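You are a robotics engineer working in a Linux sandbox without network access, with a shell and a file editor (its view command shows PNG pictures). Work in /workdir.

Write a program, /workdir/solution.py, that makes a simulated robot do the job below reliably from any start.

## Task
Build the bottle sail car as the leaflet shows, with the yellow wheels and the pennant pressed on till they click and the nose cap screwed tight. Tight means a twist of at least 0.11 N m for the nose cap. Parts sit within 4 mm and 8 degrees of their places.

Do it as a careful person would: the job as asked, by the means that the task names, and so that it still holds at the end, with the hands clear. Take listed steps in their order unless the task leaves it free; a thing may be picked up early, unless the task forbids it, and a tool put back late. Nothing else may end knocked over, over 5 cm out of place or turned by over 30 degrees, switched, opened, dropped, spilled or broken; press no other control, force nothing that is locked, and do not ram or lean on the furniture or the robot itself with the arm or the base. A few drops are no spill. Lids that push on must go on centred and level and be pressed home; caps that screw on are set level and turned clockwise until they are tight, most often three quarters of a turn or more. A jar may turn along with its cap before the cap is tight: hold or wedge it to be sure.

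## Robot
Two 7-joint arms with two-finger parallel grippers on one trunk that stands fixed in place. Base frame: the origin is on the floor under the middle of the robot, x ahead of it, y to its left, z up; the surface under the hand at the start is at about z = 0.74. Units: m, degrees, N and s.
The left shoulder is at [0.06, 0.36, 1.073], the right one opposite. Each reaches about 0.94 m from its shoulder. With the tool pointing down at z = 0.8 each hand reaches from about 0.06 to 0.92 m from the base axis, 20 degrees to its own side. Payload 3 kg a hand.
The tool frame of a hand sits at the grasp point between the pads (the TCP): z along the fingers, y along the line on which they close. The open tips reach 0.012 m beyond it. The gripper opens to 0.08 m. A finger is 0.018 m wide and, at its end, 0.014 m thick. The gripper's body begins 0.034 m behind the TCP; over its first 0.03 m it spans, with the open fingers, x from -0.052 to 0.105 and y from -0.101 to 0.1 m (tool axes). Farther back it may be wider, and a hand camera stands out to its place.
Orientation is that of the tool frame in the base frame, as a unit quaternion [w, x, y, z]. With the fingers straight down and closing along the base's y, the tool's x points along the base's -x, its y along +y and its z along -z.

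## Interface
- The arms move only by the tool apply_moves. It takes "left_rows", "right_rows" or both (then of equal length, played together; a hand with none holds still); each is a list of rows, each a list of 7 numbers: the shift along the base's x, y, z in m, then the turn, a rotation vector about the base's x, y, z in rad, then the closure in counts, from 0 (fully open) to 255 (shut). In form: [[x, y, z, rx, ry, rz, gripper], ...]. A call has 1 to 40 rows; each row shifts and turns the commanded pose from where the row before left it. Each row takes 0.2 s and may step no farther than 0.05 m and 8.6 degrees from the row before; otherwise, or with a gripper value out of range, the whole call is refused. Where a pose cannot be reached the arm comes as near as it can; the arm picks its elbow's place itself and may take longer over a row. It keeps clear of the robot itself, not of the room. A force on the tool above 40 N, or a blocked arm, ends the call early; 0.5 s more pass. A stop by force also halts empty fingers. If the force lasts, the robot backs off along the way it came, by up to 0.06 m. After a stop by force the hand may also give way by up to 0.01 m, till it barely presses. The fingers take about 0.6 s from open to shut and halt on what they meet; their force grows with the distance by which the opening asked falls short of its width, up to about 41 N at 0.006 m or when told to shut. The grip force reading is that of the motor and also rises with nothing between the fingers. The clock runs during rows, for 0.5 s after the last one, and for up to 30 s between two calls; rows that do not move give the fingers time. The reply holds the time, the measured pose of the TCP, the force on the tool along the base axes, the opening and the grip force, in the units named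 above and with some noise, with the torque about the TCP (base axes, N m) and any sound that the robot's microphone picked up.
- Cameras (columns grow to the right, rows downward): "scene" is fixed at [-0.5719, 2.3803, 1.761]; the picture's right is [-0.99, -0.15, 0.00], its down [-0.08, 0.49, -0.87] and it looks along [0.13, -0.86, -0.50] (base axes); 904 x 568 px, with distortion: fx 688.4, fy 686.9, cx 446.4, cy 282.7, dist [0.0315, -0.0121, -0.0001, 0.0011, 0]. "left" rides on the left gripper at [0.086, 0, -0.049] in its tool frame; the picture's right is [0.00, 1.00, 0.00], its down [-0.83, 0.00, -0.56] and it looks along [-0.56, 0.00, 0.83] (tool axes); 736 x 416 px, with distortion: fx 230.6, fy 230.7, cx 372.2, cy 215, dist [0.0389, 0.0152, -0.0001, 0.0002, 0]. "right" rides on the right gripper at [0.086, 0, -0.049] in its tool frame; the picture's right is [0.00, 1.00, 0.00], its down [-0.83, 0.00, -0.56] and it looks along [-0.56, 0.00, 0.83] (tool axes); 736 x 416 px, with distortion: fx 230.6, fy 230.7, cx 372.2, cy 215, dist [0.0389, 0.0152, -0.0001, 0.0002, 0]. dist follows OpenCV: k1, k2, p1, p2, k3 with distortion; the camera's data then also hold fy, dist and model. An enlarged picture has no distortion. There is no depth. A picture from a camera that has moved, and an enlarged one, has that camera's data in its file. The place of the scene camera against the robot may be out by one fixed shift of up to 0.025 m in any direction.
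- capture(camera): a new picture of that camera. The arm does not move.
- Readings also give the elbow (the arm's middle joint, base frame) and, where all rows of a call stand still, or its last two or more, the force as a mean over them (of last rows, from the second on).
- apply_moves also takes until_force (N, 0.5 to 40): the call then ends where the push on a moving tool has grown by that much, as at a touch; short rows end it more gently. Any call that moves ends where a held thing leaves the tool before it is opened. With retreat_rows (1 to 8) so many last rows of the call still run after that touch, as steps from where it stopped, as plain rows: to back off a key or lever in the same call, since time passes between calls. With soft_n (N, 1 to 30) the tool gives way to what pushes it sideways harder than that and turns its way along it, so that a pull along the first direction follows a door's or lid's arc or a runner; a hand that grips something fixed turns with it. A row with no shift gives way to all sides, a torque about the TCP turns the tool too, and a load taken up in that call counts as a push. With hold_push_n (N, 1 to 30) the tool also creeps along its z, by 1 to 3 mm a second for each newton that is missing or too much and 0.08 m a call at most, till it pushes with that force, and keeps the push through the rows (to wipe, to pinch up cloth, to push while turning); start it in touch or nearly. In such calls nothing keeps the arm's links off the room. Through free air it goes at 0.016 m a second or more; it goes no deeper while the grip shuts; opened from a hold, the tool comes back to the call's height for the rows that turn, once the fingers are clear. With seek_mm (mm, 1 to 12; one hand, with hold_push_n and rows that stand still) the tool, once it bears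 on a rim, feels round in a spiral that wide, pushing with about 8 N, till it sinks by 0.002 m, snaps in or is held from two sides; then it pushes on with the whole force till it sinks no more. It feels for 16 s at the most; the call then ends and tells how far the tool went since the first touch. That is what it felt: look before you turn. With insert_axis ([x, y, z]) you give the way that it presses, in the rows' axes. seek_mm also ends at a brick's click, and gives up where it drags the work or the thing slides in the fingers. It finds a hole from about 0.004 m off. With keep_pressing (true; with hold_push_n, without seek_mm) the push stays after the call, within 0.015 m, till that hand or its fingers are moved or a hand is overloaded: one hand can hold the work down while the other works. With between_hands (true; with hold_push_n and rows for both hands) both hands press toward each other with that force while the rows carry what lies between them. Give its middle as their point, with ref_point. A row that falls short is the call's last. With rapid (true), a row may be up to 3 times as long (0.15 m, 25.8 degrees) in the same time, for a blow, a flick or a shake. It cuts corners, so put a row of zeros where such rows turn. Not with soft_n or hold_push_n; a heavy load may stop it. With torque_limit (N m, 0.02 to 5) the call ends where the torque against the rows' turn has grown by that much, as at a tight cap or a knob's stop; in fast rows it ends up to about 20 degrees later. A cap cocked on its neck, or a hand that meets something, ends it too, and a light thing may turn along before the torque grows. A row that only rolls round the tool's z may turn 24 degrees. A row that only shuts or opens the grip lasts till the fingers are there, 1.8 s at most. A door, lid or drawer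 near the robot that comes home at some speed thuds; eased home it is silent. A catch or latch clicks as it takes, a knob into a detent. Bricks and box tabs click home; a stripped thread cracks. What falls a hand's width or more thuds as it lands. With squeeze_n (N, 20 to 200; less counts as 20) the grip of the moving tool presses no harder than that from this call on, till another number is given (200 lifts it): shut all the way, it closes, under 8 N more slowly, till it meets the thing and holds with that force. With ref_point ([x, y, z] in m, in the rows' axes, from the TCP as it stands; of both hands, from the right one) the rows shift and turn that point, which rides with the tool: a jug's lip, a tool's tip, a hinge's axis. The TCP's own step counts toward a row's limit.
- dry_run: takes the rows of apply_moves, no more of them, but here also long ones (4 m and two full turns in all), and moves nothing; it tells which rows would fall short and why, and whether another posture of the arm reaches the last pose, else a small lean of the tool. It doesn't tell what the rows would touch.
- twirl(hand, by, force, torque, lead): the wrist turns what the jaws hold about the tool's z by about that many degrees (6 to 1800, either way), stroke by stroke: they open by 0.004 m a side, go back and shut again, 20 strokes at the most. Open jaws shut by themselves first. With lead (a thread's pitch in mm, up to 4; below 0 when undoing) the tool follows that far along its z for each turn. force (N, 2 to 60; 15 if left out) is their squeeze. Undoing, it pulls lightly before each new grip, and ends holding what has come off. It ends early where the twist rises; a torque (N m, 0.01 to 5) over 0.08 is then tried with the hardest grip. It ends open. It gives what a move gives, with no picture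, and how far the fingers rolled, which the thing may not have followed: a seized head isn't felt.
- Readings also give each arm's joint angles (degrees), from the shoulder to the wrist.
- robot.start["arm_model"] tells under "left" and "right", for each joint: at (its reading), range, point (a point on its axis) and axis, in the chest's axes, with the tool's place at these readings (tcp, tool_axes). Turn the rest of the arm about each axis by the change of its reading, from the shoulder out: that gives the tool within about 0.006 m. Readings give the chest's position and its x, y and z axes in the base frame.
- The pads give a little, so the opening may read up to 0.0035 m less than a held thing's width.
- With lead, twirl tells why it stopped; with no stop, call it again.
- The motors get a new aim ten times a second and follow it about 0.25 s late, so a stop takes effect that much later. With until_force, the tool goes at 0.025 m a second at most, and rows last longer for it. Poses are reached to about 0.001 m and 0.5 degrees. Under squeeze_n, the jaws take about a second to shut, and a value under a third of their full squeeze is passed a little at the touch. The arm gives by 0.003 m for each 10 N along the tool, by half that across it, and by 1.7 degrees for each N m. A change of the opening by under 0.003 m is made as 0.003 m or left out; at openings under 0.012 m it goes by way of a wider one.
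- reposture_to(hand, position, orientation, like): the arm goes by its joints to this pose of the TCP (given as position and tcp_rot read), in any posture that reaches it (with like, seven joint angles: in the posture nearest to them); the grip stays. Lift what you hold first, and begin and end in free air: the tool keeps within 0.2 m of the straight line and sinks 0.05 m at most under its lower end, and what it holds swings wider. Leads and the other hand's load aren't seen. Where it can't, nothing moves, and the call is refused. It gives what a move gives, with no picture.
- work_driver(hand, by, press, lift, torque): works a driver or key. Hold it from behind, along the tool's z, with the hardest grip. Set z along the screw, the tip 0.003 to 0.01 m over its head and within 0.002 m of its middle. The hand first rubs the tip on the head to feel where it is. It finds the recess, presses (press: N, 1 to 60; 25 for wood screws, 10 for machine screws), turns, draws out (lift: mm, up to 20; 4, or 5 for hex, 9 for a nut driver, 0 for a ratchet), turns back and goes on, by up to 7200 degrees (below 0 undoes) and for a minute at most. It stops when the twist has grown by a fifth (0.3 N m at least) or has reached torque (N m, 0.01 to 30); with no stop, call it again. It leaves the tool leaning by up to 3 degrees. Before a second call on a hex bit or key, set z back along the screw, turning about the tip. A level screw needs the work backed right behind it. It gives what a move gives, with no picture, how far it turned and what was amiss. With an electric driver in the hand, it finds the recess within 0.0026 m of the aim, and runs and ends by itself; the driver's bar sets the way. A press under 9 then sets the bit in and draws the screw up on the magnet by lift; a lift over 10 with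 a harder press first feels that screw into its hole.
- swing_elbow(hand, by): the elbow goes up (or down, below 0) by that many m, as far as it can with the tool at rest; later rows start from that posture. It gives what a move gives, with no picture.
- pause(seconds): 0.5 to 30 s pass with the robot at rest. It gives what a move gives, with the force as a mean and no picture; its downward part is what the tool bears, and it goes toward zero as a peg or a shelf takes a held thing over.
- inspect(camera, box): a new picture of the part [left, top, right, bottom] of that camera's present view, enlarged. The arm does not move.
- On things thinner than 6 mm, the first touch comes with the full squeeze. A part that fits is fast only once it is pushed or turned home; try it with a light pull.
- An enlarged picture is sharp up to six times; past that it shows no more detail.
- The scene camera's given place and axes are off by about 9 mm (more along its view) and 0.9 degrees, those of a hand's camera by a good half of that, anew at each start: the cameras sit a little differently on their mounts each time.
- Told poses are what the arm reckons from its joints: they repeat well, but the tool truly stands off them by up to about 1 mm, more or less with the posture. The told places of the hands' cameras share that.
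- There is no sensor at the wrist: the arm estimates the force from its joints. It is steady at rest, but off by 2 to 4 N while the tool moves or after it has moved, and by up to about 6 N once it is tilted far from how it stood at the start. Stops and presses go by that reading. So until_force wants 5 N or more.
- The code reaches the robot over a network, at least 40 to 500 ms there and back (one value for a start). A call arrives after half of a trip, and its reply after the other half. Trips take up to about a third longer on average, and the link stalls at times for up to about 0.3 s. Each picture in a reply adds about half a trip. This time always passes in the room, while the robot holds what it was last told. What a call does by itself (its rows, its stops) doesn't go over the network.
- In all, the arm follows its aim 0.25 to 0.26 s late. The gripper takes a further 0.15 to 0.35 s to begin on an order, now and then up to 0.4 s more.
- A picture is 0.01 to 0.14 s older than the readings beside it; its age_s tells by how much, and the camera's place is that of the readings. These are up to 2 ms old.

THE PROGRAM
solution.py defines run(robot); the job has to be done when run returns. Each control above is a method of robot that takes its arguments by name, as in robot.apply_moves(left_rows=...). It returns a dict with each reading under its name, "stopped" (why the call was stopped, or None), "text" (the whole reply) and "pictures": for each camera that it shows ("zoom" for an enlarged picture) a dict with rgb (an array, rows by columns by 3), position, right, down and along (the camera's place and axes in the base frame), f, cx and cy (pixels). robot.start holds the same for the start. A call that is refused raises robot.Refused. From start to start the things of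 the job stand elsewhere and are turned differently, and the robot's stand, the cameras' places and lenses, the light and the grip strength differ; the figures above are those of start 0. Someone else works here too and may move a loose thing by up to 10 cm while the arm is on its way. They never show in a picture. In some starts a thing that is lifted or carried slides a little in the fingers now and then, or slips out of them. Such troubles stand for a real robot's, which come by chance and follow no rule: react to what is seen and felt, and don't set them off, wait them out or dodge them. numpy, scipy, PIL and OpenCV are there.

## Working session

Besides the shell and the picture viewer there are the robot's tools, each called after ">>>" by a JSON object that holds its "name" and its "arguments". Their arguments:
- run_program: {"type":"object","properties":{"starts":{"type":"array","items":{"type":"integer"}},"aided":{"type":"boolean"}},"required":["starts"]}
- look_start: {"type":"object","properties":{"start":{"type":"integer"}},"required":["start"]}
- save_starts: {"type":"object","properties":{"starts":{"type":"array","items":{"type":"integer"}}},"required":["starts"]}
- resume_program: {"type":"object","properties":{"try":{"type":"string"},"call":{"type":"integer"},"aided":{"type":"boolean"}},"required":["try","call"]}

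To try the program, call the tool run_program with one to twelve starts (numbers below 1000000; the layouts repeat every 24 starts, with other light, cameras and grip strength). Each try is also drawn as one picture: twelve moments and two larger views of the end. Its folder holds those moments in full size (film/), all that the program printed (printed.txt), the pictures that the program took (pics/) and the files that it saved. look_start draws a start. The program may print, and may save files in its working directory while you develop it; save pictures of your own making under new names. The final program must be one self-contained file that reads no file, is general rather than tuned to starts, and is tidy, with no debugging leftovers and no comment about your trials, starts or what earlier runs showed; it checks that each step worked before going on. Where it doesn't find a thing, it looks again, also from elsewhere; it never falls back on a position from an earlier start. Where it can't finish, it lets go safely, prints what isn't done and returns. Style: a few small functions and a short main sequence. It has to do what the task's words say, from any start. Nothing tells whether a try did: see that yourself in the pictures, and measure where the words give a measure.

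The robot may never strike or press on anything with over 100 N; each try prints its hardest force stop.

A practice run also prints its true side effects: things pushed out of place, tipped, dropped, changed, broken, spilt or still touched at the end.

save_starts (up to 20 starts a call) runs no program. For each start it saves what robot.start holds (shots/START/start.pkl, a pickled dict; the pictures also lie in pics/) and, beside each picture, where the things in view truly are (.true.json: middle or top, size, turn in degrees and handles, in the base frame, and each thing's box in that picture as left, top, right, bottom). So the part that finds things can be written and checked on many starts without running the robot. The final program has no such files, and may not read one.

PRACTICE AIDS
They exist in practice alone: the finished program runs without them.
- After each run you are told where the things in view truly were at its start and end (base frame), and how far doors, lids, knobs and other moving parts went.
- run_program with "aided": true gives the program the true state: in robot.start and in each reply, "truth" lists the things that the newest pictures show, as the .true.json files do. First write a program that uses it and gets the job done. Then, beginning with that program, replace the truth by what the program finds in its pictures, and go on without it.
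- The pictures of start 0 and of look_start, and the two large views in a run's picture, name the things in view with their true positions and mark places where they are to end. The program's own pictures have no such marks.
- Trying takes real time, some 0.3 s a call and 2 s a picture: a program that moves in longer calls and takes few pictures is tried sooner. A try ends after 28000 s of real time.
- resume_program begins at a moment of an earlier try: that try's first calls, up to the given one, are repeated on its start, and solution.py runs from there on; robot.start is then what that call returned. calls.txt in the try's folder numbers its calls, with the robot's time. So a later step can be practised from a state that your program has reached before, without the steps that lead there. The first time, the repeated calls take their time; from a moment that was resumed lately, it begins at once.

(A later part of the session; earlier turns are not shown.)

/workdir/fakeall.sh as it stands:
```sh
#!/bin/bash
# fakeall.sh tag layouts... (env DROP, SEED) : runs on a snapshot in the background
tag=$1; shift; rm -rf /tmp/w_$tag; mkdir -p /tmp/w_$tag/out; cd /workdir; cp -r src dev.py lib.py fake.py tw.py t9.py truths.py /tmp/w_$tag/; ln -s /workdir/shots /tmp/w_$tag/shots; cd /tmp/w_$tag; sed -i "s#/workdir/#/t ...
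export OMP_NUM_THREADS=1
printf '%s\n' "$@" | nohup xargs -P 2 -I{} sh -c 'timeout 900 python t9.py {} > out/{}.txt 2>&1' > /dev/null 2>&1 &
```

```bash
cd /workdir && cat src/h_handling.py src/i_assembly.py
```

```text
# ---------------------------------------------------------------- handling

def grasp(plan, thing):
    """Shuts the jaws on a thing. Tells False if a close look shows that the plan has to be made anew."""
    hand, expected = plan.hand, thing.pose
    if not hand.other.gripping:
        park(hand.other)
    hand.set_jaws(min(80, plan.width + plan.opening))
    travel(hand, plan.start @ shift(z=-45))
    measure([hand], family(thing))
    if max(misfit(thing, expected) / (4, 4)) > 1:
        return False
    tool = spun_like(thing.kind, thing.pose, expected) @ inv(expected) @ plan.start
    thin = thing.carrier is None and np.ptp(thing.corners[:, 2]) < 6  # then the fingertips have to touch the floor
    hand.go(tool @ shift(z=-20))
    hand.go(shift(z=-3 * thin) @ tool, 4, until_force=8)
    if gap_between(hand.pose, tool)[0] > 3.5 or not hand.pinch(thing.kind, plan.width):
        hand.shunned.append(tool)
        thing.vague = True
        raise Trouble(f"the jaws did not get round the {thing.kind.name}")
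    return True


def take(plan, thing):
    """Takes a thing up, or from the other hand. Tells False if the plan has to be made anew."""
    hand, carrier = plan.hand, thing.carrier
    if carrier is hand:
        return True
    if not grasp(plan, thing):
        return False
    thing.ride(hand)
    if carrier is hand.other:
        let_go(carrier)
        park(carrier)
    elif hand.go(shift(z=120 if carrier and thing.kind is SAIL else 40) @ hand.pose, 8):
        raise Trouble(f"the {thing.kind.name} did not come up")
    expected = thing.pose
    measure([hand], [thing])
    return max(misfit(thing, expected) / (5, 6)) < 1


def let_go(hand, opening=12):
    """Opens the jaws and draws the hand back."""
    if hand.held:
        hand.held.ride(None)
    hand.way_back = None
    hand.set_jaws(min(80, hand.width + opening))
    hand.go(hand.pose @ shift(z=-45), 10)


def put(plan, thing):
    """Sets a held thing down."""
    hand = plan.hand
    travel(hand, shift(z=30) @ tool_for(thing, plan.goal, plan.end))
    measure([hand], [thing])
    tool = tool_for(thing, plan.goal, hand.pose)
    tips = moved(tool, hand_skin(round(hand.width + 12)))
    tool[2, 3] += max(0, 3 - (tips[:, 2] - hand.cell.floor(tips)).min())
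    hand.follow(line(hand.pose, shift(z=5) @ tool, 5) + line(shift(z=5) @ tool, shift(z=-0.5) @ tool, 2), until_force=7)
    let_go(hand)
    measure([hand], [thing])


def lower(hand):
    """Lowers the held thing, however it lies in the hand, till it touches the table, and lets go of it."""
    cell, thing = hand.cell, hand.held
    spots = [] if thing is cell.car else stops_for(cell, thing, thing.kind.stops, near=thing.middle[:2])[:6]
    for _, spot in spots:
        above = shift(*(moved(spot, thing.kind.middle) - thing.middle)[:2]) @ hand.pose
        if legs := route(hand, above):
            travel(hand, above, legs)
            break
    hand.go(shift(z=TABLE - moved(hand.pose, hand_skin(80))[:, 2].min()) @ hand.pose, 4, until_force=6)
    let_go(hand)
    cell.lose(thing)


def nudge(cell, thing):
    """Pushes a thing that can't be gripped where it lies towards more room."""
    plan = plan_nudge(cell, thing)
    if not plan.hand:
        thing.vague = True
        raise NoRoom(f"the {thing.kind.name} can't be reached")
    hand = plan.hand
    park(hand.other)
    hand.set_jaws(0)
    travel(hand, shift(z=45) @ plan.start)
    hand.shunned.append(plan.start)
    if not hand.go(plan.start, 4, until_force=7):
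        hand.go(plan.end, 4, until_force=7)
    hand.go(shift(*10 * unit(place_of(plan.start) - place_of(plan.end)) + 50 * Z) @ hand.pose, 10)
    hand.set_jaws(80)
    cell.lose(thing)
    survey(cell)


def starts_for(cell, thing):
    """The reaches from which a thing can be taken where it is, with less room round the fingers if need be."""
    for opening in (OPENING, NARROW):
        reaches = [Reach(hand, thing, thing.pose, opening, way=45 * Z * (thing.carrier is not hand.other),
                         beside=hand.other if hand.other.held else None) for hand in cell.free_hands]
        if thing.carrier in cell.hands:
            return [Holding(thing.carrier)] + reaches
        if feasible(reaches):
            return reaches
    return []


def next_move(cell, thing, starts, ends):
    """The next move that brings a thing nearer to one of the ends: its name and its plan."""
    if (plan := plan_grip(starts, ends)).hand:
        return "straight", plan
    if not feasible(ends):
        raise NoRoom(f"there is no room to place the {thing.kind.name}")
    starts = starts[:1] if thing.carrier in cell.hands else starts
    if (plan := plan_regrip(cell, thing, starts, ends)).hand:
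        return "set down", plan
    if all(hand.held in (None, thing) for hand in cell.hands) and (plan := plan_meeting(cell, thing, starts, ends)).hand:
        return "hold up", plan
    return "set down", plan_rest(cell, thing, starts)


def prepare(cell, thing, wanted):
    """Moves a thing on till one grip brings it straight to one of the wanted reaches. Returns the plan for that."""
    for _ in range(9):
        if thing.vague and thing.carrier is None:
            study(cell, thing)
        starts, ends = starts_for(cell, thing), [end for end in wanted() if end.hand.held in (None, thing)]
        name, plan = next_move(cell, thing, starts, ends) if starts else (None, Plan(np.inf))
        if name == "straight":
            return plan
        if not plan.hand:
            if thing.carrier or len(cell.free_hands) < 2:
                break
            nudge(cell, thing)
        elif take(plan, thing):
            if name == "hold up":
                travel(plan.hand, tool_for(thing, plan.goal, plan.end))
                measure([plan.hand], [thing])
            else:
                put(plan, thing)
    if thing.carrier in cell.hands:
        lower(thing.carrier)
    raise Trouble(f"no grip on the {thing.kind.name} serves")


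def fetch(cell, thing, wanted):
    """Gets a thing into a hand with a grip that suits one of the wanted reaches."""
    for _ in range(5):
        plan = prepare(cell, thing, wanted)
        if take(plan, thing):
            return plan
    raise Trouble(f"the {thing.kind.name} keeps shifting")


def move(cell, thing, poses):
    """Sets a thing down in the handiest of some poses."""
    put(fetch(cell, thing, lambda: [Reach(hand, thing, pose) for hand in cell.hands for pose in poses]), thing)


def make_room(cell, names, yaw):
    """Chooses where the car is to stand for some steps and clears that place. Returns the car's pose there."""
    pose, area, in_way = plan_work_place(cell, [SEATS[name] for name in names], yaw)
    for thing in in_way:
        near = (thing.middle[:2] + (MIDDLE[0], np.copysign(450, thing.middle[1] - pose[1, 3]))) / 2
        up = max(thing.kind.stops, key=lambda up: unit(up) @ thing.pose[2, :3])
        move(cell, thing, [spot for _, spot in stops_for(cell, thing, [up], near=near, keep_out=area)[:8]])
    return pose


def station(cell, names, yaw):
    """Has the car stand where there is room for some steps."""
    pose = make_room(cell, names, yaw)
    if max(gap_between(swung(cell.car.pose, Z, Z), pose) / (25, 4)) > 1 or cell.car.pose[2, 2] < 0.9:
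        move(cell, cell.car, [settled(cell, cell.car, pose)])


def hold(hand, thing, like, motions=()):
    """Takes hold of a part of the car, with a tool pose like one that is given in the chassis' frame."""
    for _ in range(3):
        reach = Reach(hand, thing, thing.pose, like=hand.cell.car.pose @ like, way=0 * Z, motions=motions)
        plan = plan_grip([reach], [reach])
        if plan.hand and grasp(plan, thing):
            return
    raise NoRoom(f"the {thing.kind.name} can't be held")


# ---------------------------------------------------------------- assembling

TIGHT = 0.11  # the twist of a tight cap, in N m


def way_out(cell, seat):
    return Z if seat.kind is BOTTLE else cell.seat_pose(seat)[:3, 2]


def mouth_of(cell, seat):
    """Where a part first meets its seat."""
    return place_of(cell.seat_pose(seat)) + (seat.stroke + seat.kind.corners[:, 2].min()) * way_out(cell, seat)


def loose_parts(cell, kind):
    """The loose parts of a kind, the handiest first."""
    parts = [thing for thing in cell.all(kind) if thing not in cell.built.values()]
    if not parts:
        raise Trouble(f"no {kind.name} is in sight")
    return sorted(parts, key=lambda part: (part.carrier is None, np.linalg.norm(part.middle - cell.car.middle)))


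def seat_reaches(cell, part, seat, car_pose, spins=(0,)):
    """The ways in which the hands can bring a part to its seat when the car stands in a given pose."""
    motion = car_pose @ inv(cell.car.pose)
    pose, way = motion @ cell.seat_pose(seat), motion[:3, :3] @ way_out(cell, seat) * (seat.stroke + 15)
    like = car_pose @ seat.tool if seat.side else None
    return [Reach(hand, part, pose @ turn(z=spin), 10, like, way, swings(seat, pose), car_pose, cost=2 * bool(spin))
            for hand in cell.hands if seat.side in (None, hand.side) for spin in spins]


def fetch_for(cell, seat, car_pose, spins=(0,)):
    part = loose_parts(cell, seat.kind)[0]
    return part, fetch(cell, part, lambda: seat_reaches(cell, part, seat, car_pose, spins))


def tool_at(plan, part, seat, out):
    """The tool's pose that has the part so far out of its seat."""
    cell = plan.hand.cell
    return shift(*out * way_out(cell, seat)) @ tool_for(part, cell.seat_pose(seat), plan.end)


def sight(hand, part, seat):
    """Measures a part and what it goes onto, with both cameras."""
    cell, base = hand.cell, hand.cell.built[seat.base]
    points = np.vstack([part.corners, mouth_of(cell, seat) + 35 * np.r_[np.eye(3), -np.eye(3)]])
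    riders = [] if base is cell.car else cell.group(base)[1:]
    measure([hand, hand.other], [part] + family(base) + riders, points)


def stand_by(plan):
    """Brings a held part near its seat, ahead of the other hand."""
    travel(plan.hand, shift(*30 * plan.goal[:3, 2] + 20 * Z) @ plan.end)


def line_up(plan, part, seat):
    """Brings a held part to just before its seat."""
    hand, cell = plan.hand, plan.hand.cell
    travel(hand, tool_at(plan, part, seat, seat.stroke + 15))
    if seat.hold is None:
        take_vantage(hand.other, mouth_of(cell, seat) + 7 * Z, 280, avoid=[hand.eye], elevations=(5, 20, 35),
                     targets=[part, cell.built[seat.base]])
    hand.way_back = hand.pose
    sight(hand, part, seat)
    hand.go(tool_at(plan, part, seat, seat.stroke + 4), 4, 2)
    sight(hand, part, seat)


def standing(cell, part, seat):
    """How far a part is out of its seat, and how far its tip is off the seat's line."""
    home, way = cell.seat_pose(seat), way_out(cell, seat)
    tip = (0, 0, part.kind.corners[:, 2].min())
    away = moved(part.pose, tip) - moved(home, tip)
    return away @ way, np.linalg.norm(np.cross(away, way))


def slide_in(plan, part, seat, short=0.0):
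    """Slides a lined-up part in, up to short of home. If it meets the rim, it is tried again a little aside."""
    hand, cell = plan.hand, plan.hand.cell
    across = swung(np.eye(4), Z, way_out(cell, seat))[:3, :2]
    for aside in ((0, 0), (0, 0), (1, 0), (-1, 0), (0, 1), (0, -1)):
        before, inside = (shift(*across @ aside) @ tool_at(plan, part, seat, seat.stroke + out) for out in (2.5, -7))
        hand.follow([before] + line(before, inside, 1.2), until_force=6)
        for attempt in range(4):
            sight(hand, part, seat)
            out, off = standing(cell, part, seat)
            log("stands", out, off)
            if attempt and out < short + 2.2 and off < 3:
                return
            if attempt == 3 or out > seat.stroke - 4.5 or off > 2.5:
                break
            hand.go(tool_at(plan, part, seat, short - 0.5), 4, until_force=7 + 1.5 * attempt)
        hand.go(tool_at(plan, part, seat, seat.stroke + 4), 4, 2)
        sight(hand, part, seat)
    hand.shunned.append(plan.end)
    raise Trouble(f"the {part.kind.name} does not go in")


def leave(hand, part, name):
    """Lets go of a part in its seat."""
    cell, seat = hand.cell, SEATS[name]
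    part.ride(cell.built[seat.base])
    part.offset, cell.built[name] = seat.pose, part
    let_go(hand, 10)


def push(plan, part, seat, limit):
    """Pushes a lined-up part on, bit by bit, till it clicks or the force is at the limit. Tells the arms' give."""
    hand, cell = plan.hand, plan.hand.cell
    way, idle, clicks = way_out(cell, seat), hand.force, cell.clicks
    start, pushed = standing(cell, part, seat)[0], 0
    while cell.clicks == clicks and (hand.force - idle) @ way < limit and pushed < start + 3 + 1.3 * limit:
        step = 3 if limit > 20 and (hand.force - idle) @ way < 10 else 1.5
        pushed += step
        hand.follow([shift(*-step * way) @ hand.pose] * 3)
        log("push", pushed, "out %.1f off %.1f" % standing(cell, part, seat), "F %.1f" % ((hand.force - idle) @ way), hand.force - idle, hand.other.force)
    return pushed - start + standing(cell, part, seat)[0]


def press_on(plan, part, name):
    """Presses a lined-up part on till it clicks, and lets go of it."""
    hand, cell, seat = plan.hand, plan.hand.cell, SEATS[name]
    clicks, give = cell.clicks, push(plan, part, seat, 33)
    hand.follow([shift(*give * way_out(cell, seat)) @ hand.pose] * 3)
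    state(hand, "eased")
    if cell.clicks == clicks:
        raise Trouble(f"the {name} did not click")
    leave(hand, part, name)


def fit_axles(cell, name):
    """The right hand holds the chassis just above the table while the left one slides the axles in."""
    car, place = cell.car, make_room(cell, AXLES + WHEELS, 180)
    raised, names = shift(z=15) @ place, AXLES[AXLES.index(name):]
    for axle, name in zip(loose_parts(cell, AXLE), names):
        prepare(cell, axle, lambda: seat_reaches(cell, axle, SEATS[name], raised))
    carry = fetch(cell, car, lambda: [Reach(cell.right, car, raised, like=raised @ BY_POSTS)])
    travel(cell.right, raised @ inv(car.offset))
    for name in names:
        axle, plan = fetch_for(cell, SEATS[name], car.pose)
        line_up(plan, axle, SEATS[name])
        slide_in(plan, axle, SEATS[name])
        leave(cell.left, axle, name)
    park(cell.left)
    put(carry._replace(goal=settled(cell, car, place)), car)


def levelled(car):
    """The car's pose when it is tipped up level about its red wheels and clear of the table."""
    pose = swung(car.pose, Z, Z, moved(car.pose, (0, -30.5, -21)))
    return shift(z=TABLE + 23 - pose[2, 3]) @ pose


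def fit_wheel(cell, name):
    """The left hand holds an axle level by its red wheel while the right one presses a yellow wheel on."""
    car, seat, holder = cell.car, SEATS[name], cell.left
    station(cell, WHEELS, 180)
    wheel, plan = fetch_for(cell, seat, levelled(car))
    stand_by(plan)
    hold(holder, cell.built[seat.base], seat.hold, [levelled(car) @ inv(car.pose)])
    car.ride(holder)
    holder.go(levelled(car) @ inv(car.offset), 3, 2)
    measure([holder], family(cell.built[seat.base]))
    line_up(plan, wheel, seat)
    plan.hand.follow([tool_at(plan, wheel, seat, seat.stroke + 2)] * 3)
    press_on(plan, wheel, name)
    park(plan.hand)
    holder.go(shift(z=-2) @ holder.pose)
    let_go(holder)


def screw_tight(hand, cap, seat):
    """Turns the cap clockwise till three strokes running have ended tight. Tells whether they did.

    The twist of a stroke is what the two hands feel go when the jaws open.
    """
    holder, axis, start, twists = hand.other, hand.cell.seat_pose(seat), hand.pose, []
    while True:
        stop = hand.follow([axis @ shift(z=-0.6) @ turn(z=-angle) @ inv(axis) @ hand.pose
                            for angle in range(0, STROKE + 1, 5)], torque_limit=0.4)
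        strain = hand.torque - holder.torque
        hand.set_jaws(40)
        twists.append(0.4 if "torque" in (stop or "") else (strain - hand.torque + holder.torque) @ axis[:3, 2] / 2)
        log("stroke", len(twists), "%.2f" % twists[-1], stop or "")
        hand.go(shift(*-min(0.3 * len(twists), 4.5) * axis[:3, 2]) @ start, 20, 7)
        tight = len(twists) > 3 and min(twists[-3:]) > TIGHT
        if tight or len(twists) == 32:
            return tight
        if not hand.pinch(CAP, 32):
            hand.cell.lose(cap)
            raise Trouble("the cap has come off")


def fit_cap(cell, name):
    """The right hand holds the bottle while the left one screws the cap on."""
    seat, hand, bottle = SEATS[name], cell.left, cell.built["bottle"]
    station(cell, [name], -90)
    cap, plan = fetch_for(cell, seat, cell.car.pose)
    stand_by(plan)
    hold(cell.right, bottle, seat.hold)
    plan = plan._replace(end=swings(seat, cell.seat_pose(seat))[0] @ plan.end)
    line_up(plan, cap, seat)
    hand.follow([tool_at(plan, cap, seat, seat.stroke + 2)] * 3)
    push(plan, cap, seat, 4)
    sight(hand, cap, seat)
    log("cap stands", standing(cell, cap, seat))
    if standing(cell, cap, seat)[0] > 7.5:
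        raise Trouble("the cap does not go over the neck")
    cap.ride(bottle)
    tight = screw_tight(hand, cap, seat)
    cap.offset = shift(z=1) @ seat.pose
    measure([hand], family(cap))
    log("cap ends", standing(cell, cap, seat), six(cap.offset))
    if standing(cell, cap, seat)[0] > 2.8:
        hand.pinch(CAP, 32)
        cap.ride(hand)
        raise Trouble("the cap does not screw down")
    if not tight:
        print("The cap is screwed down, but it may not be tight.")
    leave(hand, cap, name)
    let_go(cell.right)


def fit_from_above(cell, name):
    """Lowers a part into its seat while the other hand's camera watches.

    A part for the mast that can't be brought pointing aft is set on it pointing elsewhere, and taken anew from there.
    """
    seat, short = SEATS[name], 3 * (name == "pennant")
    if name == "bottle" or shyness(stand_of(cell.car), cell.shunned):
        station(cell, ["cap"], -90)
    part, plan = fetch_for(cell, seat, cell.car.pose, range(0, 360, 30) if seat.base == "mast" else (0,))
    if gap_between(plan.goal, cell.seat_pose(seat))[1] > 15 and not part.kind.spins:
        loosely = seat._replace(pose=inv(cell.built["mast"].pose) @ plan.goal)
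        line_up(plan, part, loosely)
        slide_in(plan, part, loosely, short)
        part.ride(cell.built["mast"])
        let_go(plan.hand, 10)
        part, plan = fetch_for(cell, seat, cell.car.pose)
    line_up(plan, part, seat)
    slide_in(plan, part, seat, short)
    if short:
        press_on(plan, part, name)
    else:
        leave(plan.hand, part, name)


def set_right(cell, name):
    """Takes hold of a part that has shifted or turned in its seat, and moves it back."""
    part, seat = cell.built[name], SEATS[name]
    plan = plan_grip(*([Reach(hand, part, pose, 10, way=0 * Z) for hand in cell.hands]
                       for pose in (part.pose, cell.seat_pose(seat))))
    if not plan.hand:
        raise Trouble(f"the {name} can't be set right")
    if grasp(plan, part):
        hand, lift = plan.hand, shift(z=1.5 * (name == "sail"))  # off its collar, or the mast would turn along
        goal = spun_like(part.kind, cell.seat_pose(seat), part.pose) @ inv(part.pose) @ hand.pose
        hand.follow([lift @ pose for pose in [hand.pose] * 2 + line(hand.pose, goal, 2, 3)] + [goal] * 3)
        part.offset = seat.pose
        let_go(hand, 10)


def check_over(cell):
    """Looks the built car over from two sides, and sets right what is askew."""
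    for _ in range(6):
        survey(cell)
        parts = cell.group(cell.car)
        for hand in cell.hands:
            take_vantage(hand, cell.car.middle + 60 * Z, 330, avoid=[hand.other.eye], targets=parts)
        measure(cell.hands, parts, np.vstack([part.corners for part in parts]))
        for name in cell.built: name in SEATS and log("FINAL", name, misfit(cell.built[name], cell.seat_pose(SEATS[name])))
        askew = [name for name in ("bottle", "fin", "pennant", "sail")
                 if name in cell.built and max(misfit(cell.built[name], cell.seat_pose(SEATS[name])) / (3, 4)) > 1]
        if not askew:
            return
        set_right(cell, askew[0])
    raise Trouble(f"the {askew[0]} stays askew")
```

```bash
cd /workdir && ./fakeall.sh b $(seq 0 23); cat src/a_geometry.py src/b_parts.py
```

```text
"""Builds the bottle sail car of the leaflet with two arms.

Lengths are in mm and angles in degrees; a pose is a 4 x 4 matrix. Every part has a
model made of convex solids. The models are fitted to the hand cameras' pictures to
find the parts, and they are what the arms keep clear of.
"""
import collections
import functools
import itertools

import cv2
import numpy as np
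from scipy.spatial import ConvexHull, cKDTree
from scipy.spatial.transform import Rotation


class Trouble(Exception):
    """A step did not go as planned."""


class NoRoom(Trouble):
    """A step can't be done with the car where it is."""


# ---------------------------------------------------------------- poses

def shift(x=0.0, y=0.0, z=0.0):
    pose = np.eye(4)
    pose[:3, 3] = x, y, z
    return pose


def screw(motion):
    """The pose made of a shift (first three numbers) and a rotation vector (last three)."""
    pose = shift(*motion[:3])
    pose[:3, :3] = cv2.Rodrigues(np.radians(np.array(motion[3:], float)))[0]
    return pose


def turn(x=0.0, y=0.0, z=0.0):
    return screw([0, 0, 0, x, y, z])


def inv(pose):
    return np.linalg.inv(pose)


def place_of(pose):
    return pose[..., :3, 3]


def moved(pose, points):
    return np.asarray(points, float) @ pose[:3, :3].T + pose[:3, 3]


def unit(vector):
    return np.asarray(vector, float) / np.linalg.norm(vector)


def step_between(start, end):
    """The shift and the rotation vector, in base axes, that lead from one pose to another."""
    rotation = Rotation.from_matrix(end[:3, :3] @ start[:3, :3].T).as_rotvec(degrees=True)
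    return np.r_[place_of(end) - place_of(start), rotation]


def gap_between(start, end):
    """How far apart two poses are: distance and angle."""
    return np.linalg.norm(step_between(start, end).reshape(2, 3), axis=1)


def stepped(pose, step):
    return shift(*place_of(pose)) @ screw(step) @ shift(*-place_of(pose)) @ pose


def line(start, end, length=45.0, angle=8.0):
    """Evenly spaced poses after start, up to end."""
    count = max(1, int(np.ceil(max(gap_between(start, end) / (length, angle)))))
    return [stepped(start, step_between(start, end) * (i + 1) / count) for i in range(count)]


def swung(pose, axis, direction, pivot=None):
    """The pose turned the shortest way, so that its own axis points along a direction."""
    rotation = Rotation.align_vectors([direction], [pose[:3, :3] @ axis])[0]
    about = shift(*(place_of(pose) if pivot is None else pivot))
    return about @ turn(*rotation.as_rotvec(degrees=True)) @ inv(about) @ pose


def heading(vector):
    return np.degrees(np.arctan2(vector[1], vector[0]))


def angle_between(a, b):
    return np.degrees(np.arccos(np.clip(unit(a) @ unit(b), -1, 1)))


X, Y, Z = np.eye(3)
DOWN = turn(y=180)


# ---------------------------------------------------------------- shapes

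class Solid:
    """A convex body of one colour."""

    def __init__(self, corners, colour=None, pose=np.eye(4)):
        self.corners, self.colour = moved(pose, corners), colour
        self.hull = ConvexHull(self.corners)
        self.planes = np.unique(self.hull.equations.round(5), axis=0)

    def skin(self, spacing):
        """Points spread over the surface."""
        points = []
        for a, b, c in self.corners[self.hull.simplices]:
            n = int(max(np.linalg.norm([b - a, c - a, c - b], axis=1)) / spacing) + 1
            i, j = np.triu_indices(n + 1)
            points.append(a + np.outer(i / n, b - a) + np.outer((j - i) / n, c - a))
        points = np.vstack(points)
        return points[np.unique((points / spacing).round(), axis=0, return_index=True)[1]]

    def distance(self, points):
        """How far the points lie outside (never more than they truly do)."""
        heights = self.planes[:, :3] @ np.reshape(points, (-1, 3)).T + self.planes[:, 3:]
        return heights.max(axis=0).reshape(np.shape(points)[:-1])

    def hides(self, eye, points):
        """Which of the points lie behind this solid, seen from the eye."""
        at_eye = self.planes[:, :3] @ eye + self.planes[:, 3] + 0.2
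        slope = (points - eye) @ self.planes[:, :3].T + 1e-9
        crossing = -at_eye / slope
        enters = np.where(slope < 0, crossing, 0).max(axis=1)
        return enters < np.where(slope > 0, crossing, 1).min(axis=1).clip(max=1)


def box(xs, ys, zs, colour=None, pose=np.eye(4)):
    return Solid(list(itertools.product(xs, ys, zs)), colour, pose)


def slab(outline, zs, colour=None, pose=np.eye(4)):
    return Solid([(x, y, z) for x, y in outline for z in zs], colour, pose)


def lathe(profile, colour=None, pose=np.eye(4), sides=32):
    """A body turned about z from a profile of (radius, z) pairs."""
    angles = np.linspace(0, 2 * np.pi, sides, endpoint=False)
    return Solid([(r * np.cos(a), r * np.sin(a), z) for r, z in profile for a in angles], colour, pose)


def rod(radius, z0, z1, colour=None, pose=np.eye(4), sides=32):
    return lathe([(radius, z0), (radius, z1)], colour, pose, sides)


# ---------------------------------------------------------------- parts

TABLE = 740.0
UPRIGHT = turn(x=90)


class Kind:
    """What is known of a part in advance, in its own frame.

    shape    its solids; colour is the one it is looked for by
    stops    the directions that may point up when it is set down
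    falls    those that may point up besides when it has fallen
    pinches  where it can be gripped: middle, direction of closing, width, cost
    stand    the direction that points up in its holder on a parts board
    holder   the solids of that holder
    spins    whether it is round about its z
    """

    def __init__(self, name, colour, shape, stops, falls=(), pinches=(), stand=None, holder=None, spins=False):
        self.name, self.colour, self.shape = name, colour, shape
        self.stops, self.falls = stops, list(falls)
        self.pinches, self.stand, self.spins = pinches, stand, spins
        self.holder = holder and Kind(name + " holder", None, holder, [])
        self.corners = np.vstack([solid.corners for solid in shape])
        self.spot = np.vstack([solid.corners for solid in shape if solid.colour == colour]).mean(axis=0)
        self.middle = (self.corners.min(axis=0) + self.corners.max(axis=0)) / 2
        self.radius = np.linalg.norm(self.corners - self.middle, axis=1).max()
        self.skin = np.vstack([solid.skin(max(2.5, self.radius / 22)) for solid in shape])
        spans = np.c_[self.corners.min(axis=0), self.corners.max(axis=0)]
        self.envelope = rod(1.08 * spans[0, 1], *spans[2], sides=8) if spins else box(*spans)

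    def resting(self, up, yaw, place):
        """The pose in which it rests with its middle above a place."""
        pose = turn(z=yaw) @ swung(np.eye(4), up, Z)
        return shift(*(place - np.r_[moved(pose, self.middle)[:2], moved(pose, self.corners)[:, 2].min()])) @ pose


def chassis_shape():
    deck = [(x, side * y) for x, y in ((-100, 15.8), (-84, 27.8), (99.8, 27.8)) for side in (-1, 1)]
    shape = [slab(deck, (5.2, 10), "teal"),
             box((38, 60), (-11, 11), (10, 36.1), "wood"), rod(4, 36.1, 36.2, "dark", shift(49)),
             box((68, 99), (-8, 8), (10, 22.1), "wood"), box((73.3, 93.7), (-2.2, 2.2), (22.1, 22.2), "dark")]
    for x, side in itertools.product((-34, 14), (-1, 1)):
        shape.append(box((x - 7.8, x + 7.8), (22.7 * side, 27.7 * side), (10, 35.8), "wood"))
    return shape + [rod(6.2, -30, 30, "bright", shift(x) @ UPRIGHT, 16) for x in (-66, 66)]


def sail_shape():
    stripes = [slab([(6.4, z), (69 - 0.72 * z, z), (55.3 - 0.72 * z, z + 19), (6.4, z + 19)], (-1, 1), colour, UPRIGHT)
               for z, colour in ((4, "pink"), (23, "white"), (42, "pink"), (61, "white"))]
    return stripes + [rod(6.6, 0, 92, "white"), rod(4.3, 92, 92.1, "dark")]


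def lid(radius, height, colour, filling="wood", wall=1.5):
    """A bottle cap, with the edge of its top, and its underside."""
    return [lathe([(radius, 0), (radius, height - 1), (radius - 1, height)], colour),
            rod(radius - 1, height, height + 0.1, "crease"), rod(radius - wall, -0.1, 0, filling)]


POCKET = [box((15, 21), (-19, 19), (-6, 18))]
CHASSIS = Kind("chassis", "teal", chassis_shape(), [Z], [Y, -Y, -Z],
               [((49, 0, 27), X, 22, 0), ((49, 0, 27), Y, 22, 0.1), ((-34, 0, 27), Y, 56, 0.2), ((14, 0, 27), Y, 56, 0.2),
                ((-10, 25, 28), X, 64, 0.4), ((-10, -25, 28), X, 64, 0.4), ((-10, 0, 7), Y, 56, 1)])
AXLE = Kind("axle", "red", lid(21, 12, "red") + [lathe([(3, 0), (3, -71), (1.8, -72)], "wood", sides=16)],
            [(-1, 0, 0.26), -Z], [], [((0, 0, 6), Y, 42, 0), ((0, 0, -25), Y, 6, 1), ((0, 0, -55), Y, 6, 1.5)],
            stand=-X, holder=POCKET + [box((-2, 21), (-13, 13), (-59, -51))], spins=True)
WHEEL = Kind("yellow wheel", "yellow", lid(21, 12, "yellow") + [rod(3.6, -0.2, 0, "dark")],
             [Z, -Z, -X], [], [((0, 0, 6), Y, 42, 0)], stand=-X, holder=POCKET, spins=True)
BOTTLE = Kind("bottle", "orange",
              [rod(21.6, 8, 87.5, "orange"), lathe([(18, 0), (21.3, 4), (21.7, 8)], "white"),
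               lathe([(22, 87.5), (20.8, 93), (12.5, 106)], "white"),
               rod(16.5, 106, 108, "bright"), rod(12.7, 108, 125, "bright")],
              [Z, -X], [], [((0, 0, 120), Y, 26, 0), ((0, 0, 47), Y, 44, 0.1), ((0, 0, 20), Y, 44, 1), ((0, 0, 75), Y, 44, 1)], spins=True)
CAP = Kind("cap", "blue", lid(16.2, 13, "blue", "dark", 3),
           [Z, -X], [-Z], [((0, 0, 7), Y, 32, 0), ((0, 0, 11), Y, 32, 0.1)], spins=True)
FIN = Kind("fin", "yellow",
           [slab([(-13.3, 0), (16, 0), (30.3, 38), (14.7, 38)], (-1.5, 1.5), "yellow", UPRIGHT),
            box((-9.8, 9.8), (-1.5, 1.5), (-12, 0), "yellow")],
           [Y, -Y], [], [((17, 0, 26), Y, 3, 0), ((0, 0, -11), X, 20, 0.5), ((11, 0, 19), (0.88, 0, -0.47), 25, 1)],
           stand=Z, holder=[box((-17.5, 17.5), (-9, 9), (-12, 0)), box((-126, -112), (-10, 6), (-12, -3))])
MAST = Kind("mast", "red", [rod(3.8, 0, 60, "wood", sides=16), rod(7.3, 59, 66.5, "red"),
                            lathe([(3.8, 65.5), (3.8, 174), (3, 175)], "wood", sides=16)],
            [(-1, 0, 0.03)], [(-1, 0, -0.06)],
            [((0, 0, 160), Y, 7.6, 0), ((0, 0, 90), Y, 7.6, 0.1), ((0, 0, 125), Y, 7.6, 0.3), ((0, 0, 35), Y, 7.6, 1)],
            stand=Z, holder=[rod(17, 0, 26, sides=8)], spins=True)
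SAIL = Kind("sail", "pink", sail_shape(), [(-0.09, 1, 0), (-0.09, -1, 0)], [],
            [((0, 0, 80), Y, 13, 0), ((0, 0, 90.6), X, 13, 0.1), ((0, 0, 45), Y, 13, 1)],
            stand=Z, holder=[rod(4, 0, 26, sides=8)])
PENNANT = Kind("pennant", "purple",
               [lathe([(8, 0), (8, 15), (5, 18)], "purple"), rod(2, 18, 40, "wood", sides=16),
                slab([(2.3, 23.2), (34, 31.3), (2.3, 39.2)], (-1, 1), "purple", UPRIGHT)],
               [(-0.2, 1, 0), (-0.2, -1, 0), Z], [X],
               [((0, 0, 8), turn(z=angle)[:3, 0], 16, 0) for angle in (-70, -40, -12, 12, 40, 70, 90)]
               + [((0, 0, 20), Z, 40, 2)])
BOARD = Kind("parts board", "wood", [box((-125, 125), (-120, 120), (0, 9), "wood")], [Z])
BOARD.skin = BOARD.skin[(np.abs(BOARD.skin[:, :2]) > (124, 119)).any(axis=1)]  # its top counts as floor
LEAFLET = Kind("leaflet", "paper",
               [slab([(-10, 0), (10, 0), (146, 272), (126, 272)], (-222, 222), "paper", UPRIGHT)], [Z])
KIT = [BOARD, BOARD, CHASSIS, BOTTLE, SAIL, AXLE, AXLE, MAST, FIN, WHEEL, WHEEL, CAP, PENNANT]


def pointing(place, towards, tilt, camera_over=True):
    """A tool pose that leans out of the vertical towards a heading."""
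    return shift(*place) @ turn(z=towards) @ turn(y=-tilt) @ DOWN @ turn(z=180 * camera_over)


# A seat is where a part belongs: its pose on a base part, and how far it slides to get there. The tool that
# brings it and the one that holds the base are given in the chassis' frame: x aft, y to the yellow side, z up.
Seat = collections.namedtuple("Seat", "kind base pose stroke side tool hold", defaults=(None, None, None))
BY_POSTS = pointing((-10, 30, 33), -90, 40)
SEATS = {
    **{f"{end} axle": Seat(AXLE, "chassis", shift(x, -30.5) @ turn(x=90), 72,
                           "left", pointing((x, -42, 5), 90, 35), BY_POSTS)
       for end, x in (("front", -66), ("rear", 66))},
    **{f"{end} wheel": Seat(WHEEL, f"{end} axle", shift(z=-62) @ turn(x=180), 10,
                            "right", pointing((x, 44, 4), -90, 55), pointing((x, -44, 4), 90, 55))
       for end, x in (("rear", 66), ("front", -66))},
    "bottle": Seat(BOTTLE, "chassis", shift(37, 0, 32) @ turn(y=-90), 26),
    "cap": Seat(CAP, "bottle", shift(z=115.3), 10,
                "left", pointing((-94, 0, 35), 0, 70), pointing((-9, 0, 35), 180, 25, False)),
    "fin": Seat(FIN, "chassis", shift(83.5, 0, 22), 12),
    "mast": Seat(MAST, "chassis", shift(49, 0, 10), 26),
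    "sail": Seat(SAIL, "mast", shift(z=66.5), 108.5),
    "pennant": Seat(PENNANT, "mast", shift(z=162), 13)}
AXLES, WHEELS = list(SEATS)[:2], list(SEATS)[2:4]


class Thing:
    """A part in the room. It may ride on a carrier: a hand or another part."""

    def __init__(self, kind, pose):
        self.kind, self.carrier, self.offset, self.vague = kind, None, pose, False

    @property
    def pose(self):
        return self.offset if self.carrier is None else self.carrier.pose @ self.offset

    @pose.setter
    def pose(self, pose):
        self.offset = pose if self.carrier is None else inv(self.carrier.pose) @ pose

    @property
    def middle(self):
        return moved(self.pose, self.kind.middle)

    @property
    def corners(self):
        return moved(self.pose, self.kind.corners)

    def ride(self, carrier):
        pose = self.pose
        self.carrier = carrier
        self.pose = pose

    def rides(self, carrier):
        return self.carrier is carrier or isinstance(self.carrier, Thing) and self.carrier.rides(carrier)

    @property
    def skin(self):
        return moved(self.pose, self.kind.skin)

    def bodies(self):
        return [(solid, self.pose) for solid in self.kind.shape]
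```

```bash
cd /workdir && cat src/d_arms.py src/f_measuring.py
```

```text
# ---------------------------------------------------------------- arms

class Kinematics:
    """An arm's joints, for many postures at once."""
    EASY = np.array([15.0, 15, 5, 110, 0, 55, -45])

    def __init__(self, model, chest):
        self.zero = np.array(model["at"])
        self.low, self.high = np.array(model["range"]).T
        self.low[3] = 30
        self.points = moved(chest, 1000 * np.array(model["point"]))
        self.axes = np.array([unit(chest[:3, :3] @ axis) for axis in model["axis"]])
        self.twists = np.zeros((7, 4, 4))
        self.twists[:, :3, :3] = np.cross(np.eye(3), self.axes[:, None])
        self.twists[:, :3, 3] = np.cross(self.points, self.axes)
        tool = shift(*1000 * np.array(model["tcp"]))
        tool[:3, :3] = Rotation.from_matrix(np.array(model["tool_axes"]).T).as_matrix()
        self.tool = chest @ tool

    def forward(self, postures):
        """The tool poses, and every joint's point and axis."""
        angles = np.radians(postures - self.zero)[..., None, None]
        chain = np.eye(4) + np.sin(angles) * self.twists + (1 - np.cos(angles)) * (self.twists @ self.twists)
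        for joint in range(1, 7):
            chain[:, joint] = chain[:, joint - 1] @ chain[:, joint]
        joints = chain[..., :3, :3] @ np.stack([self.points, self.axes], axis=-1)
        return chain[:, 6] @ self.tool, joints[..., 0] + place_of(chain), joints[..., 1]

    def elbow(self, posture):
        return self.forward(posture[None])[1][0, 3]

    def improve(self, postures, goals, pull=0):
        """Postures nearer to some tool poses by the least motion, and their misses. Pull draws them to an easy one."""
        tools, points, axes = self.forward(postures)
        twist = Rotation.from_matrix(goals[:, :3, :3] @ tools[:, :3, :3].transpose(0, 2, 1)).as_rotvec()
        error = np.hstack([(place_of(goals) - place_of(tools)) / 300, twist])[..., None]
        rates = np.concatenate([np.cross(axes, place_of(tools)[:, None] - points) / 300, axes], axis=2)
        back = rates @ np.linalg.inv(rates.transpose(0, 2, 1) @ rates + 0.004 * np.eye(6))
        ease = np.radians((self.EASY - postures) * (0, 0, 0.3, 0, 0.15, 0, 0) * pull)[..., None]
        change = np.degrees(ease + back @ (error - rates.transpose(0, 2, 1) @ ease))[..., 0]
        postures = postures + change / np.maximum(1, np.abs(change).max(axis=1, keepdims=True) / 25)
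        postures[:, :6] = postures[:, :6].clip(self.low[:6], self.high[:6])
        return postures, np.linalg.norm(error[..., 0], axis=1)

    def track(self, posture, tools):
        """The postures that the robot goes through when it follows some tool poses."""
        for tool in tools:
            for _ in range(2):
                posture = self.improve(posture[None], tool[None])[0][0]
            yield posture

    def solve(self, goals):
        """Easy postures for tool poses, and the strain of each: infinite where it can't be reached."""
        goals = np.reshape(goals, (-1, 4, 4))
        postures = np.tile(self.EASY, (len(goals), 1))
        own = self.forward(postures[:1])[0][0, :3, :3].T @ goals[:, :3, :3]
        sense = np.sign(self.axes[6] @ self.tool[:3, 2])
        postures[:, 6] += sense * np.degrees(np.arctan2(own[:, 1, 0] - own[:, 0, 1], own[:, 0, 0] + own[:, 1, 1]))
        for iteration in range(18):
            postures, misses = self.improve(postures, goals, iteration < 12)
        postures[:, 6] = (postures[:, 6] - self.EASY[6] + 180) % 360 + self.EASY[6] - 180
        room = np.minimum(postures - self.low, self.high - postures)
        strain = (np.clip(1 - room / 40, 0, 1) ** 2).sum(axis=1) + 0.3 * (postures[:, 4] / 90) ** 2
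        strain += np.clip(1 - np.abs(postures[:, 5]) / 20, 0, 1)  # a straight wrist turns unpredictably
        reached = (misses < 0.005) & (room.min(axis=1) > 7)
        return postures, np.where(reached, strain, np.inf)


LENS = shift(86, 0, -49) @ turn(y=-34.2) @ turn(z=90)
UNTRUED, TRUED = np.array([[6, 6, 12, 0.7, 0.7, 0.7], [2, 2, 2, 0.25, 0.25, 0.25]])  # how far a camera may be off
SAG = 14  # how far an elbow may sink before it is raised again; left alone it strays out sideways
HAND_BODY = [box((-22, 22), (-104, 104), (-107, -33)), box((-56, -20), (-21, 21), (-82, -40)),
             box((20, 110), (-16, 16), (-84, -43)), rod(52, -260, -107, sides=8)]


@functools.lru_cache(None)
def fingers(width):
    """The fingers' solids at an opening, in the tool frame."""
    tip, shank = ((0, 12), (13, 12), (0, -8), (15, -8)), ((1, -8), (15, -8), (10, -34), (27, -34))
    return [Solid([(x, side * (width / 2 + y), z) for x in (-9, 9) for y, z in profile])
            for profile in (tip, shank) for side in (-1, 1)]


class Hand:
    """One arm with its gripper and its camera."""

    def __init__(self, cell, side):
        self.cell, self.side, self.outward = cell, side, 1 if side == "left" else -1
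        chest = shift(*1000 * np.array(cell.reply["chest position"]))
        self.arm = Kinematics(cell.robot.start["arm_model"][side], chest)
        self.closure, self.gripping, self.way_back, self.shunned = 0, False, None, []
        self.gains, self.mount, self.play = np.ones(3), np.eye(4), UNTRUED
        self.read()

    def read(self):
        reply, side = self.cell.reply, self.side
        self.pose = shift(*1000 * np.array(reply[side + "_position"]))
        self.pose[:3, :3] = Rotation.from_quat(np.roll(reply[side + "_tcp_rot"], -1)).as_matrix()
        self.posture = np.array(reply[side + "_joint angles"])
        self.width = 1000 * reply[side + "_width"]
        self.force, self.torque = np.array(reply[side + "_ft_force"]), np.array(reply[side + "_torque"])

    @property
    def other(self):
        return next(hand for hand in self.cell.hands if hand is not self)

    @property
    def load(self):
        return [thing for thing in self.cell.things if thing.rides(self)]

    @property
    def held(self):
        return next((thing for thing in self.cell.things if thing.carrier is self), None)

    @property
    def eye(self):
        return place_of(self.pose @ LENS)

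    def sees(self, point):
        x, y, z = moved(inv(self.pose @ LENS), point)
        return abs(x) < 1.45 * z and abs(y) < 0.82 * z

    def rows(self, poses):
        poses = [self.pose] + list(poses)
        return [[*map(float, step_between(a, b) * np.repeat([1e-3, np.pi / 180], 3)), self.closure]
                for a, b in zip(poses, poses[1:])]

    def can_follow(self, poses):
        """Asks the robot whether the arm would get through some poses."""
        rows = self.rows(poses[::-int(np.ceil(len(poses) / 40))][::-1])
        return "fall short" not in self.cell.ask("dry_run", **{self.side + "_rows": rows})["text"]

    def follow(self, poses, **options):
        """Moves through poses, one to a row. Returns why it was stopped, if it was."""
        rows = self.rows(poses)
        for first in range(0, len(rows), 40):
            self.cell.call("apply_moves", **{self.side + "_rows": rows[first:first + 40]}, **options)
            if self.cell.reply["stopped"]:
                return self.cell.reply["stopped"]
        return None

    def go(self, goal, length=20.0, angle=5.0, **options):
        return self.follow(line(self.pose, goal, length, angle), **options)

    def sag(self, posture, tool):
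        """How much lower the elbow is in a posture than in the easy one for that tool pose."""
        return self.arm.elbow(self.arm.solve(tool)[0][0])[2] - self.arm.elbow(posture)[2]

    def raise_elbow(self):
        if (sag := self.sag(self.posture, self.pose)) > SAG / 2:
            self.cell.call("swing_elbow", hand=self.side, by=float(sag) / 1000)

    def set_jaws(self, width, **options):
        self.closure, self.gripping = int(np.clip(round(255 * (1 - width / 80)), 0, 255)), False
        self.follow([self.pose], **options)

    def pinch(self, kind, width):
        """Shuts the jaws, gently on parts that would squash. Tells whether they met something of about that width."""
        self.set_jaws(11.6 * (kind is SAIL), squeeze_n=20 if kind is BOTTLE else 200)
        self.gripping = True
        return 0.55 * width < self.width + 1 < width + 4

    def view(self, points=None, margin=12):
        """A picture of all that the camera sees, or an enlarged one of some points with a margin round them."""
        size = np.array([736, 416])
        window = np.r_[0, 0, size]
        if points is not None:
            local = moved(inv(self.pose @ LENS @ self.mount), np.atleast_2d(points))
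            local = np.vstack([local + margin * step for step in (X, -X, Y, -Y)])
            flat = local[:, :2] / local[:, 2:].clip(min=10)
            pixels = (230 * flat * (1 + 0.04 * (flat ** 2).sum(axis=1, keepdims=True)) + size / 2).clip(0, size)
            half = size / 2 * max(1 / 6, *np.ptp(pixels, axis=0) / size)
            middle = ((pixels.min(axis=0) + pixels.max(axis=0)) / 2).clip(half, size - half)
            window = np.r_[middle - half, middle + half]
        picture = self.cell.ask("inspect", camera=self.side, box=[int(round(n)) for n in window])["pictures"]["zoom"]
        blockers = [(solid, hand.pose) for hand in self.cell.hands for solid in fingers(round(hand.width))]
        return View(picture, self.mount, self.gains, blockers + [(solid, self.other.pose) for solid in HAND_BODY])


class Cell:
    """The robot and the things that it knows of."""

    def __init__(self, robot):
        self.robot, self.reply = robot, robot.start
        self.things, self.lost = [], [Thing(kind, np.eye(4)) for kind in KIT]
        self.built = {"chassis": self.lost[KIT.index(CHASSIS)]}
        self.table, self.table_half, self.clicks, self.shunned, self.ready = np.eye(4), 2000.0, 0, [], False
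        self.hands = self.left, self.right = Hand(self, "left"), Hand(self, "right")

    def ask(self, control, **arguments):
        try:
            return getattr(self.robot, control)(**arguments)
        except self.robot.Refused as refusal:
            raise Trouble(f"the robot refused {control}: {refusal}") from refusal

    def call(self, control, **arguments):
        """Makes a move and takes in the readings, the sounds and any slip."""
        self.reply = self.ask(control, **arguments)
        self.clicks += any(sound in (self.reply.get("heard") or "") for sound in ("snap", "click"))
        for hand in self.hands:
            hand.read()
        stop = self.reply["stopped"] or ""
        for hand in self.hands:
            if hand.held and "left the tool" in stop and f"{hand.side} hand" in stop:
                self.lose(hand.held)
                raise Trouble(f"something slipped out of the {hand.side} hand")

    @property
    def car(self):
        return self.built["chassis"]

    @property
    def free_hands(self):
        return [hand for hand in self.hands if not hand.held]

    def seat_pose(self, seat):
        return self.built[seat.base].pose @ seat.pose

    def group(self, thing):
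        """A thing and all that rides on it."""
        return [thing] + [other for other in self.built.values() if other.rides(thing)]

    def lose(self, thing):
        thing.ride(None)
        self.things = [other for other in self.things if other not in self.group(thing)]
        self.lost.append(thing)

    def note(self, thing):
        self.lost.remove(thing)
        self.things += self.group(thing)

    def all(self, kind):
        return [thing for thing in self.things if thing.kind is kind]

    def floor(self, points, margin=2):
        """The height of the table or the parts board under points; the boards count a margin wider."""
        heights = np.full(np.shape(points)[:-1], TABLE)
        for board in self.all(BOARD):
            heights[(np.abs(moved(inv(board.pose), points)[..., :2]) - margin < (125, 120)).all(axis=-1)] = TABLE + 9
        return heights

    def inset(self, points):
        """How far points lie within the table's near edge, and within its ends."""
        local = moved(inv(self.table), points)
        return local[..., 0], self.table_half - np.abs(local[..., 1])


# ---------------------------------------------------------------- measuring

FLAT, RESTING, LEANING = np.array([[10, 10, 0.03, 0.02, 0.02, 10], [8, 8, 1, 0.7, 0.7, 10], [8, 8, 5, 10, 10, 10]])
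GRIPPED, SLID = np.array([[4, 1, 4, 2, 6, 2], [10, 1, 10, 6, 25, 6]])
PLAY = {AXLE: [0.25, 0.25, 3, 0.3, 0.3, 0], BOTTLE: [0.5, 0.5, 2, 0.5, 0.5, 0], MAST: [0.2, 0.2, 0.5, 1, 1, 0],
        CAP: [0.4, 0.4, 3, 1, 1, 0], SAIL: [0.5, 0.5, 1, 0.5, 0.5, 10], PENNANT: [0.3, 0.3, 1, 0.5, 0.5, 10]}


def family(thing):
    """A thing and the parts that it rides on."""
    return [thing] + (family(thing.carrier) if isinstance(thing.carrier, Thing) else [])


def doubt(thing):
    """A frame, and how far a thing may be off along and about its axes: as a rule, and at the worst."""
    if thing.carrier is None:
        return shift(*thing.middle), RESTING, LEANING
    if isinstance(thing.carrier, Hand):
        return thing.carrier.pose, GRIPPED, SLID
    play = np.array(PLAY.get(thing.kind, [0.3, 0.3, 1, 0.5, 0.5, 1]))
    return thing.pose, play, 4 * play


def measure(hands, things, points=None):
    """Fits things to a new picture from each of the hands. The first one has to be found, and the rest together."""
    views = [hand.view(things[0].corners if points is None else points) for hand in hands]
    _, hits = fit({thing: doubt(thing)[:2] for thing in things}, views, hands[0].cell.things, (2, 5, 12), views[1:],
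                  hands[-1].play, doubt(things[0])[2])
    for thing, found, least in zip(things, (hits[0], np.concatenate([[]] + hits[1:])), (6 * (not things[0].carrier), 0)):
        if found.sum() < max(0.38 * len(found) - 5, least):
            thing.vague = True
            raise Trouble(f"the {thing.kind.name} is not where it was")


def calibrate(hand, distances, elevations):
    """Finds how the camera sits on the hand, from several views of the chassis."""
    cell, car, views = hand.cell, hand.cell.car, []
    for distance in distances:
        eyes = [place_of(view.camera) for view in views]
        if take_vantage(hand, car.middle, distance, avoid=eyes, elevations=elevations, targets=[car]):
            views.append(hand.view(car.corners, 10 + 2 * hand.play[2]))
            car.pose = settled(cell, car, swung(car.pose, Z, Z))
            fit({car: (shift(*car.middle), FLAT)}, views, cell.things, (4, 12, 30), views, UNTRUED)
            if not shows(views[-1], car, cell.things, 0.45):
                raise Trouble("the chassis is not where it was")
    if len(views) < len(distances) - 1:
        raise Trouble(f"the {hand.side} camera finds no view of the chassis")
    hand.mount, hand.play = inv(views[0].told) @ views[0].camera, TRUED
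    park(hand)


def misfit(thing, pose):
    """How far a thing is from a pose: distance and angle, leaving aside any spin that doesn't show."""
    return gap_between(thing.pose, spun_like(thing.kind, pose, thing.pose))


def spun_like(kind, pose, model):
    """A pose that is as good as the given one and turned as nearly as can be like the model."""
    if not kind.spins:
        return pose
    turned = swung(model, Z, pose[:3, 2])
    return shift(*place_of(pose) - place_of(turned)) @ turned


def tool_for(thing, pose, near):
    """The tool's pose, near a given one, that brings a held thing into a pose."""
    return spun_like(thing.kind, pose, near @ thing.offset) @ inv(thing.offset)
```

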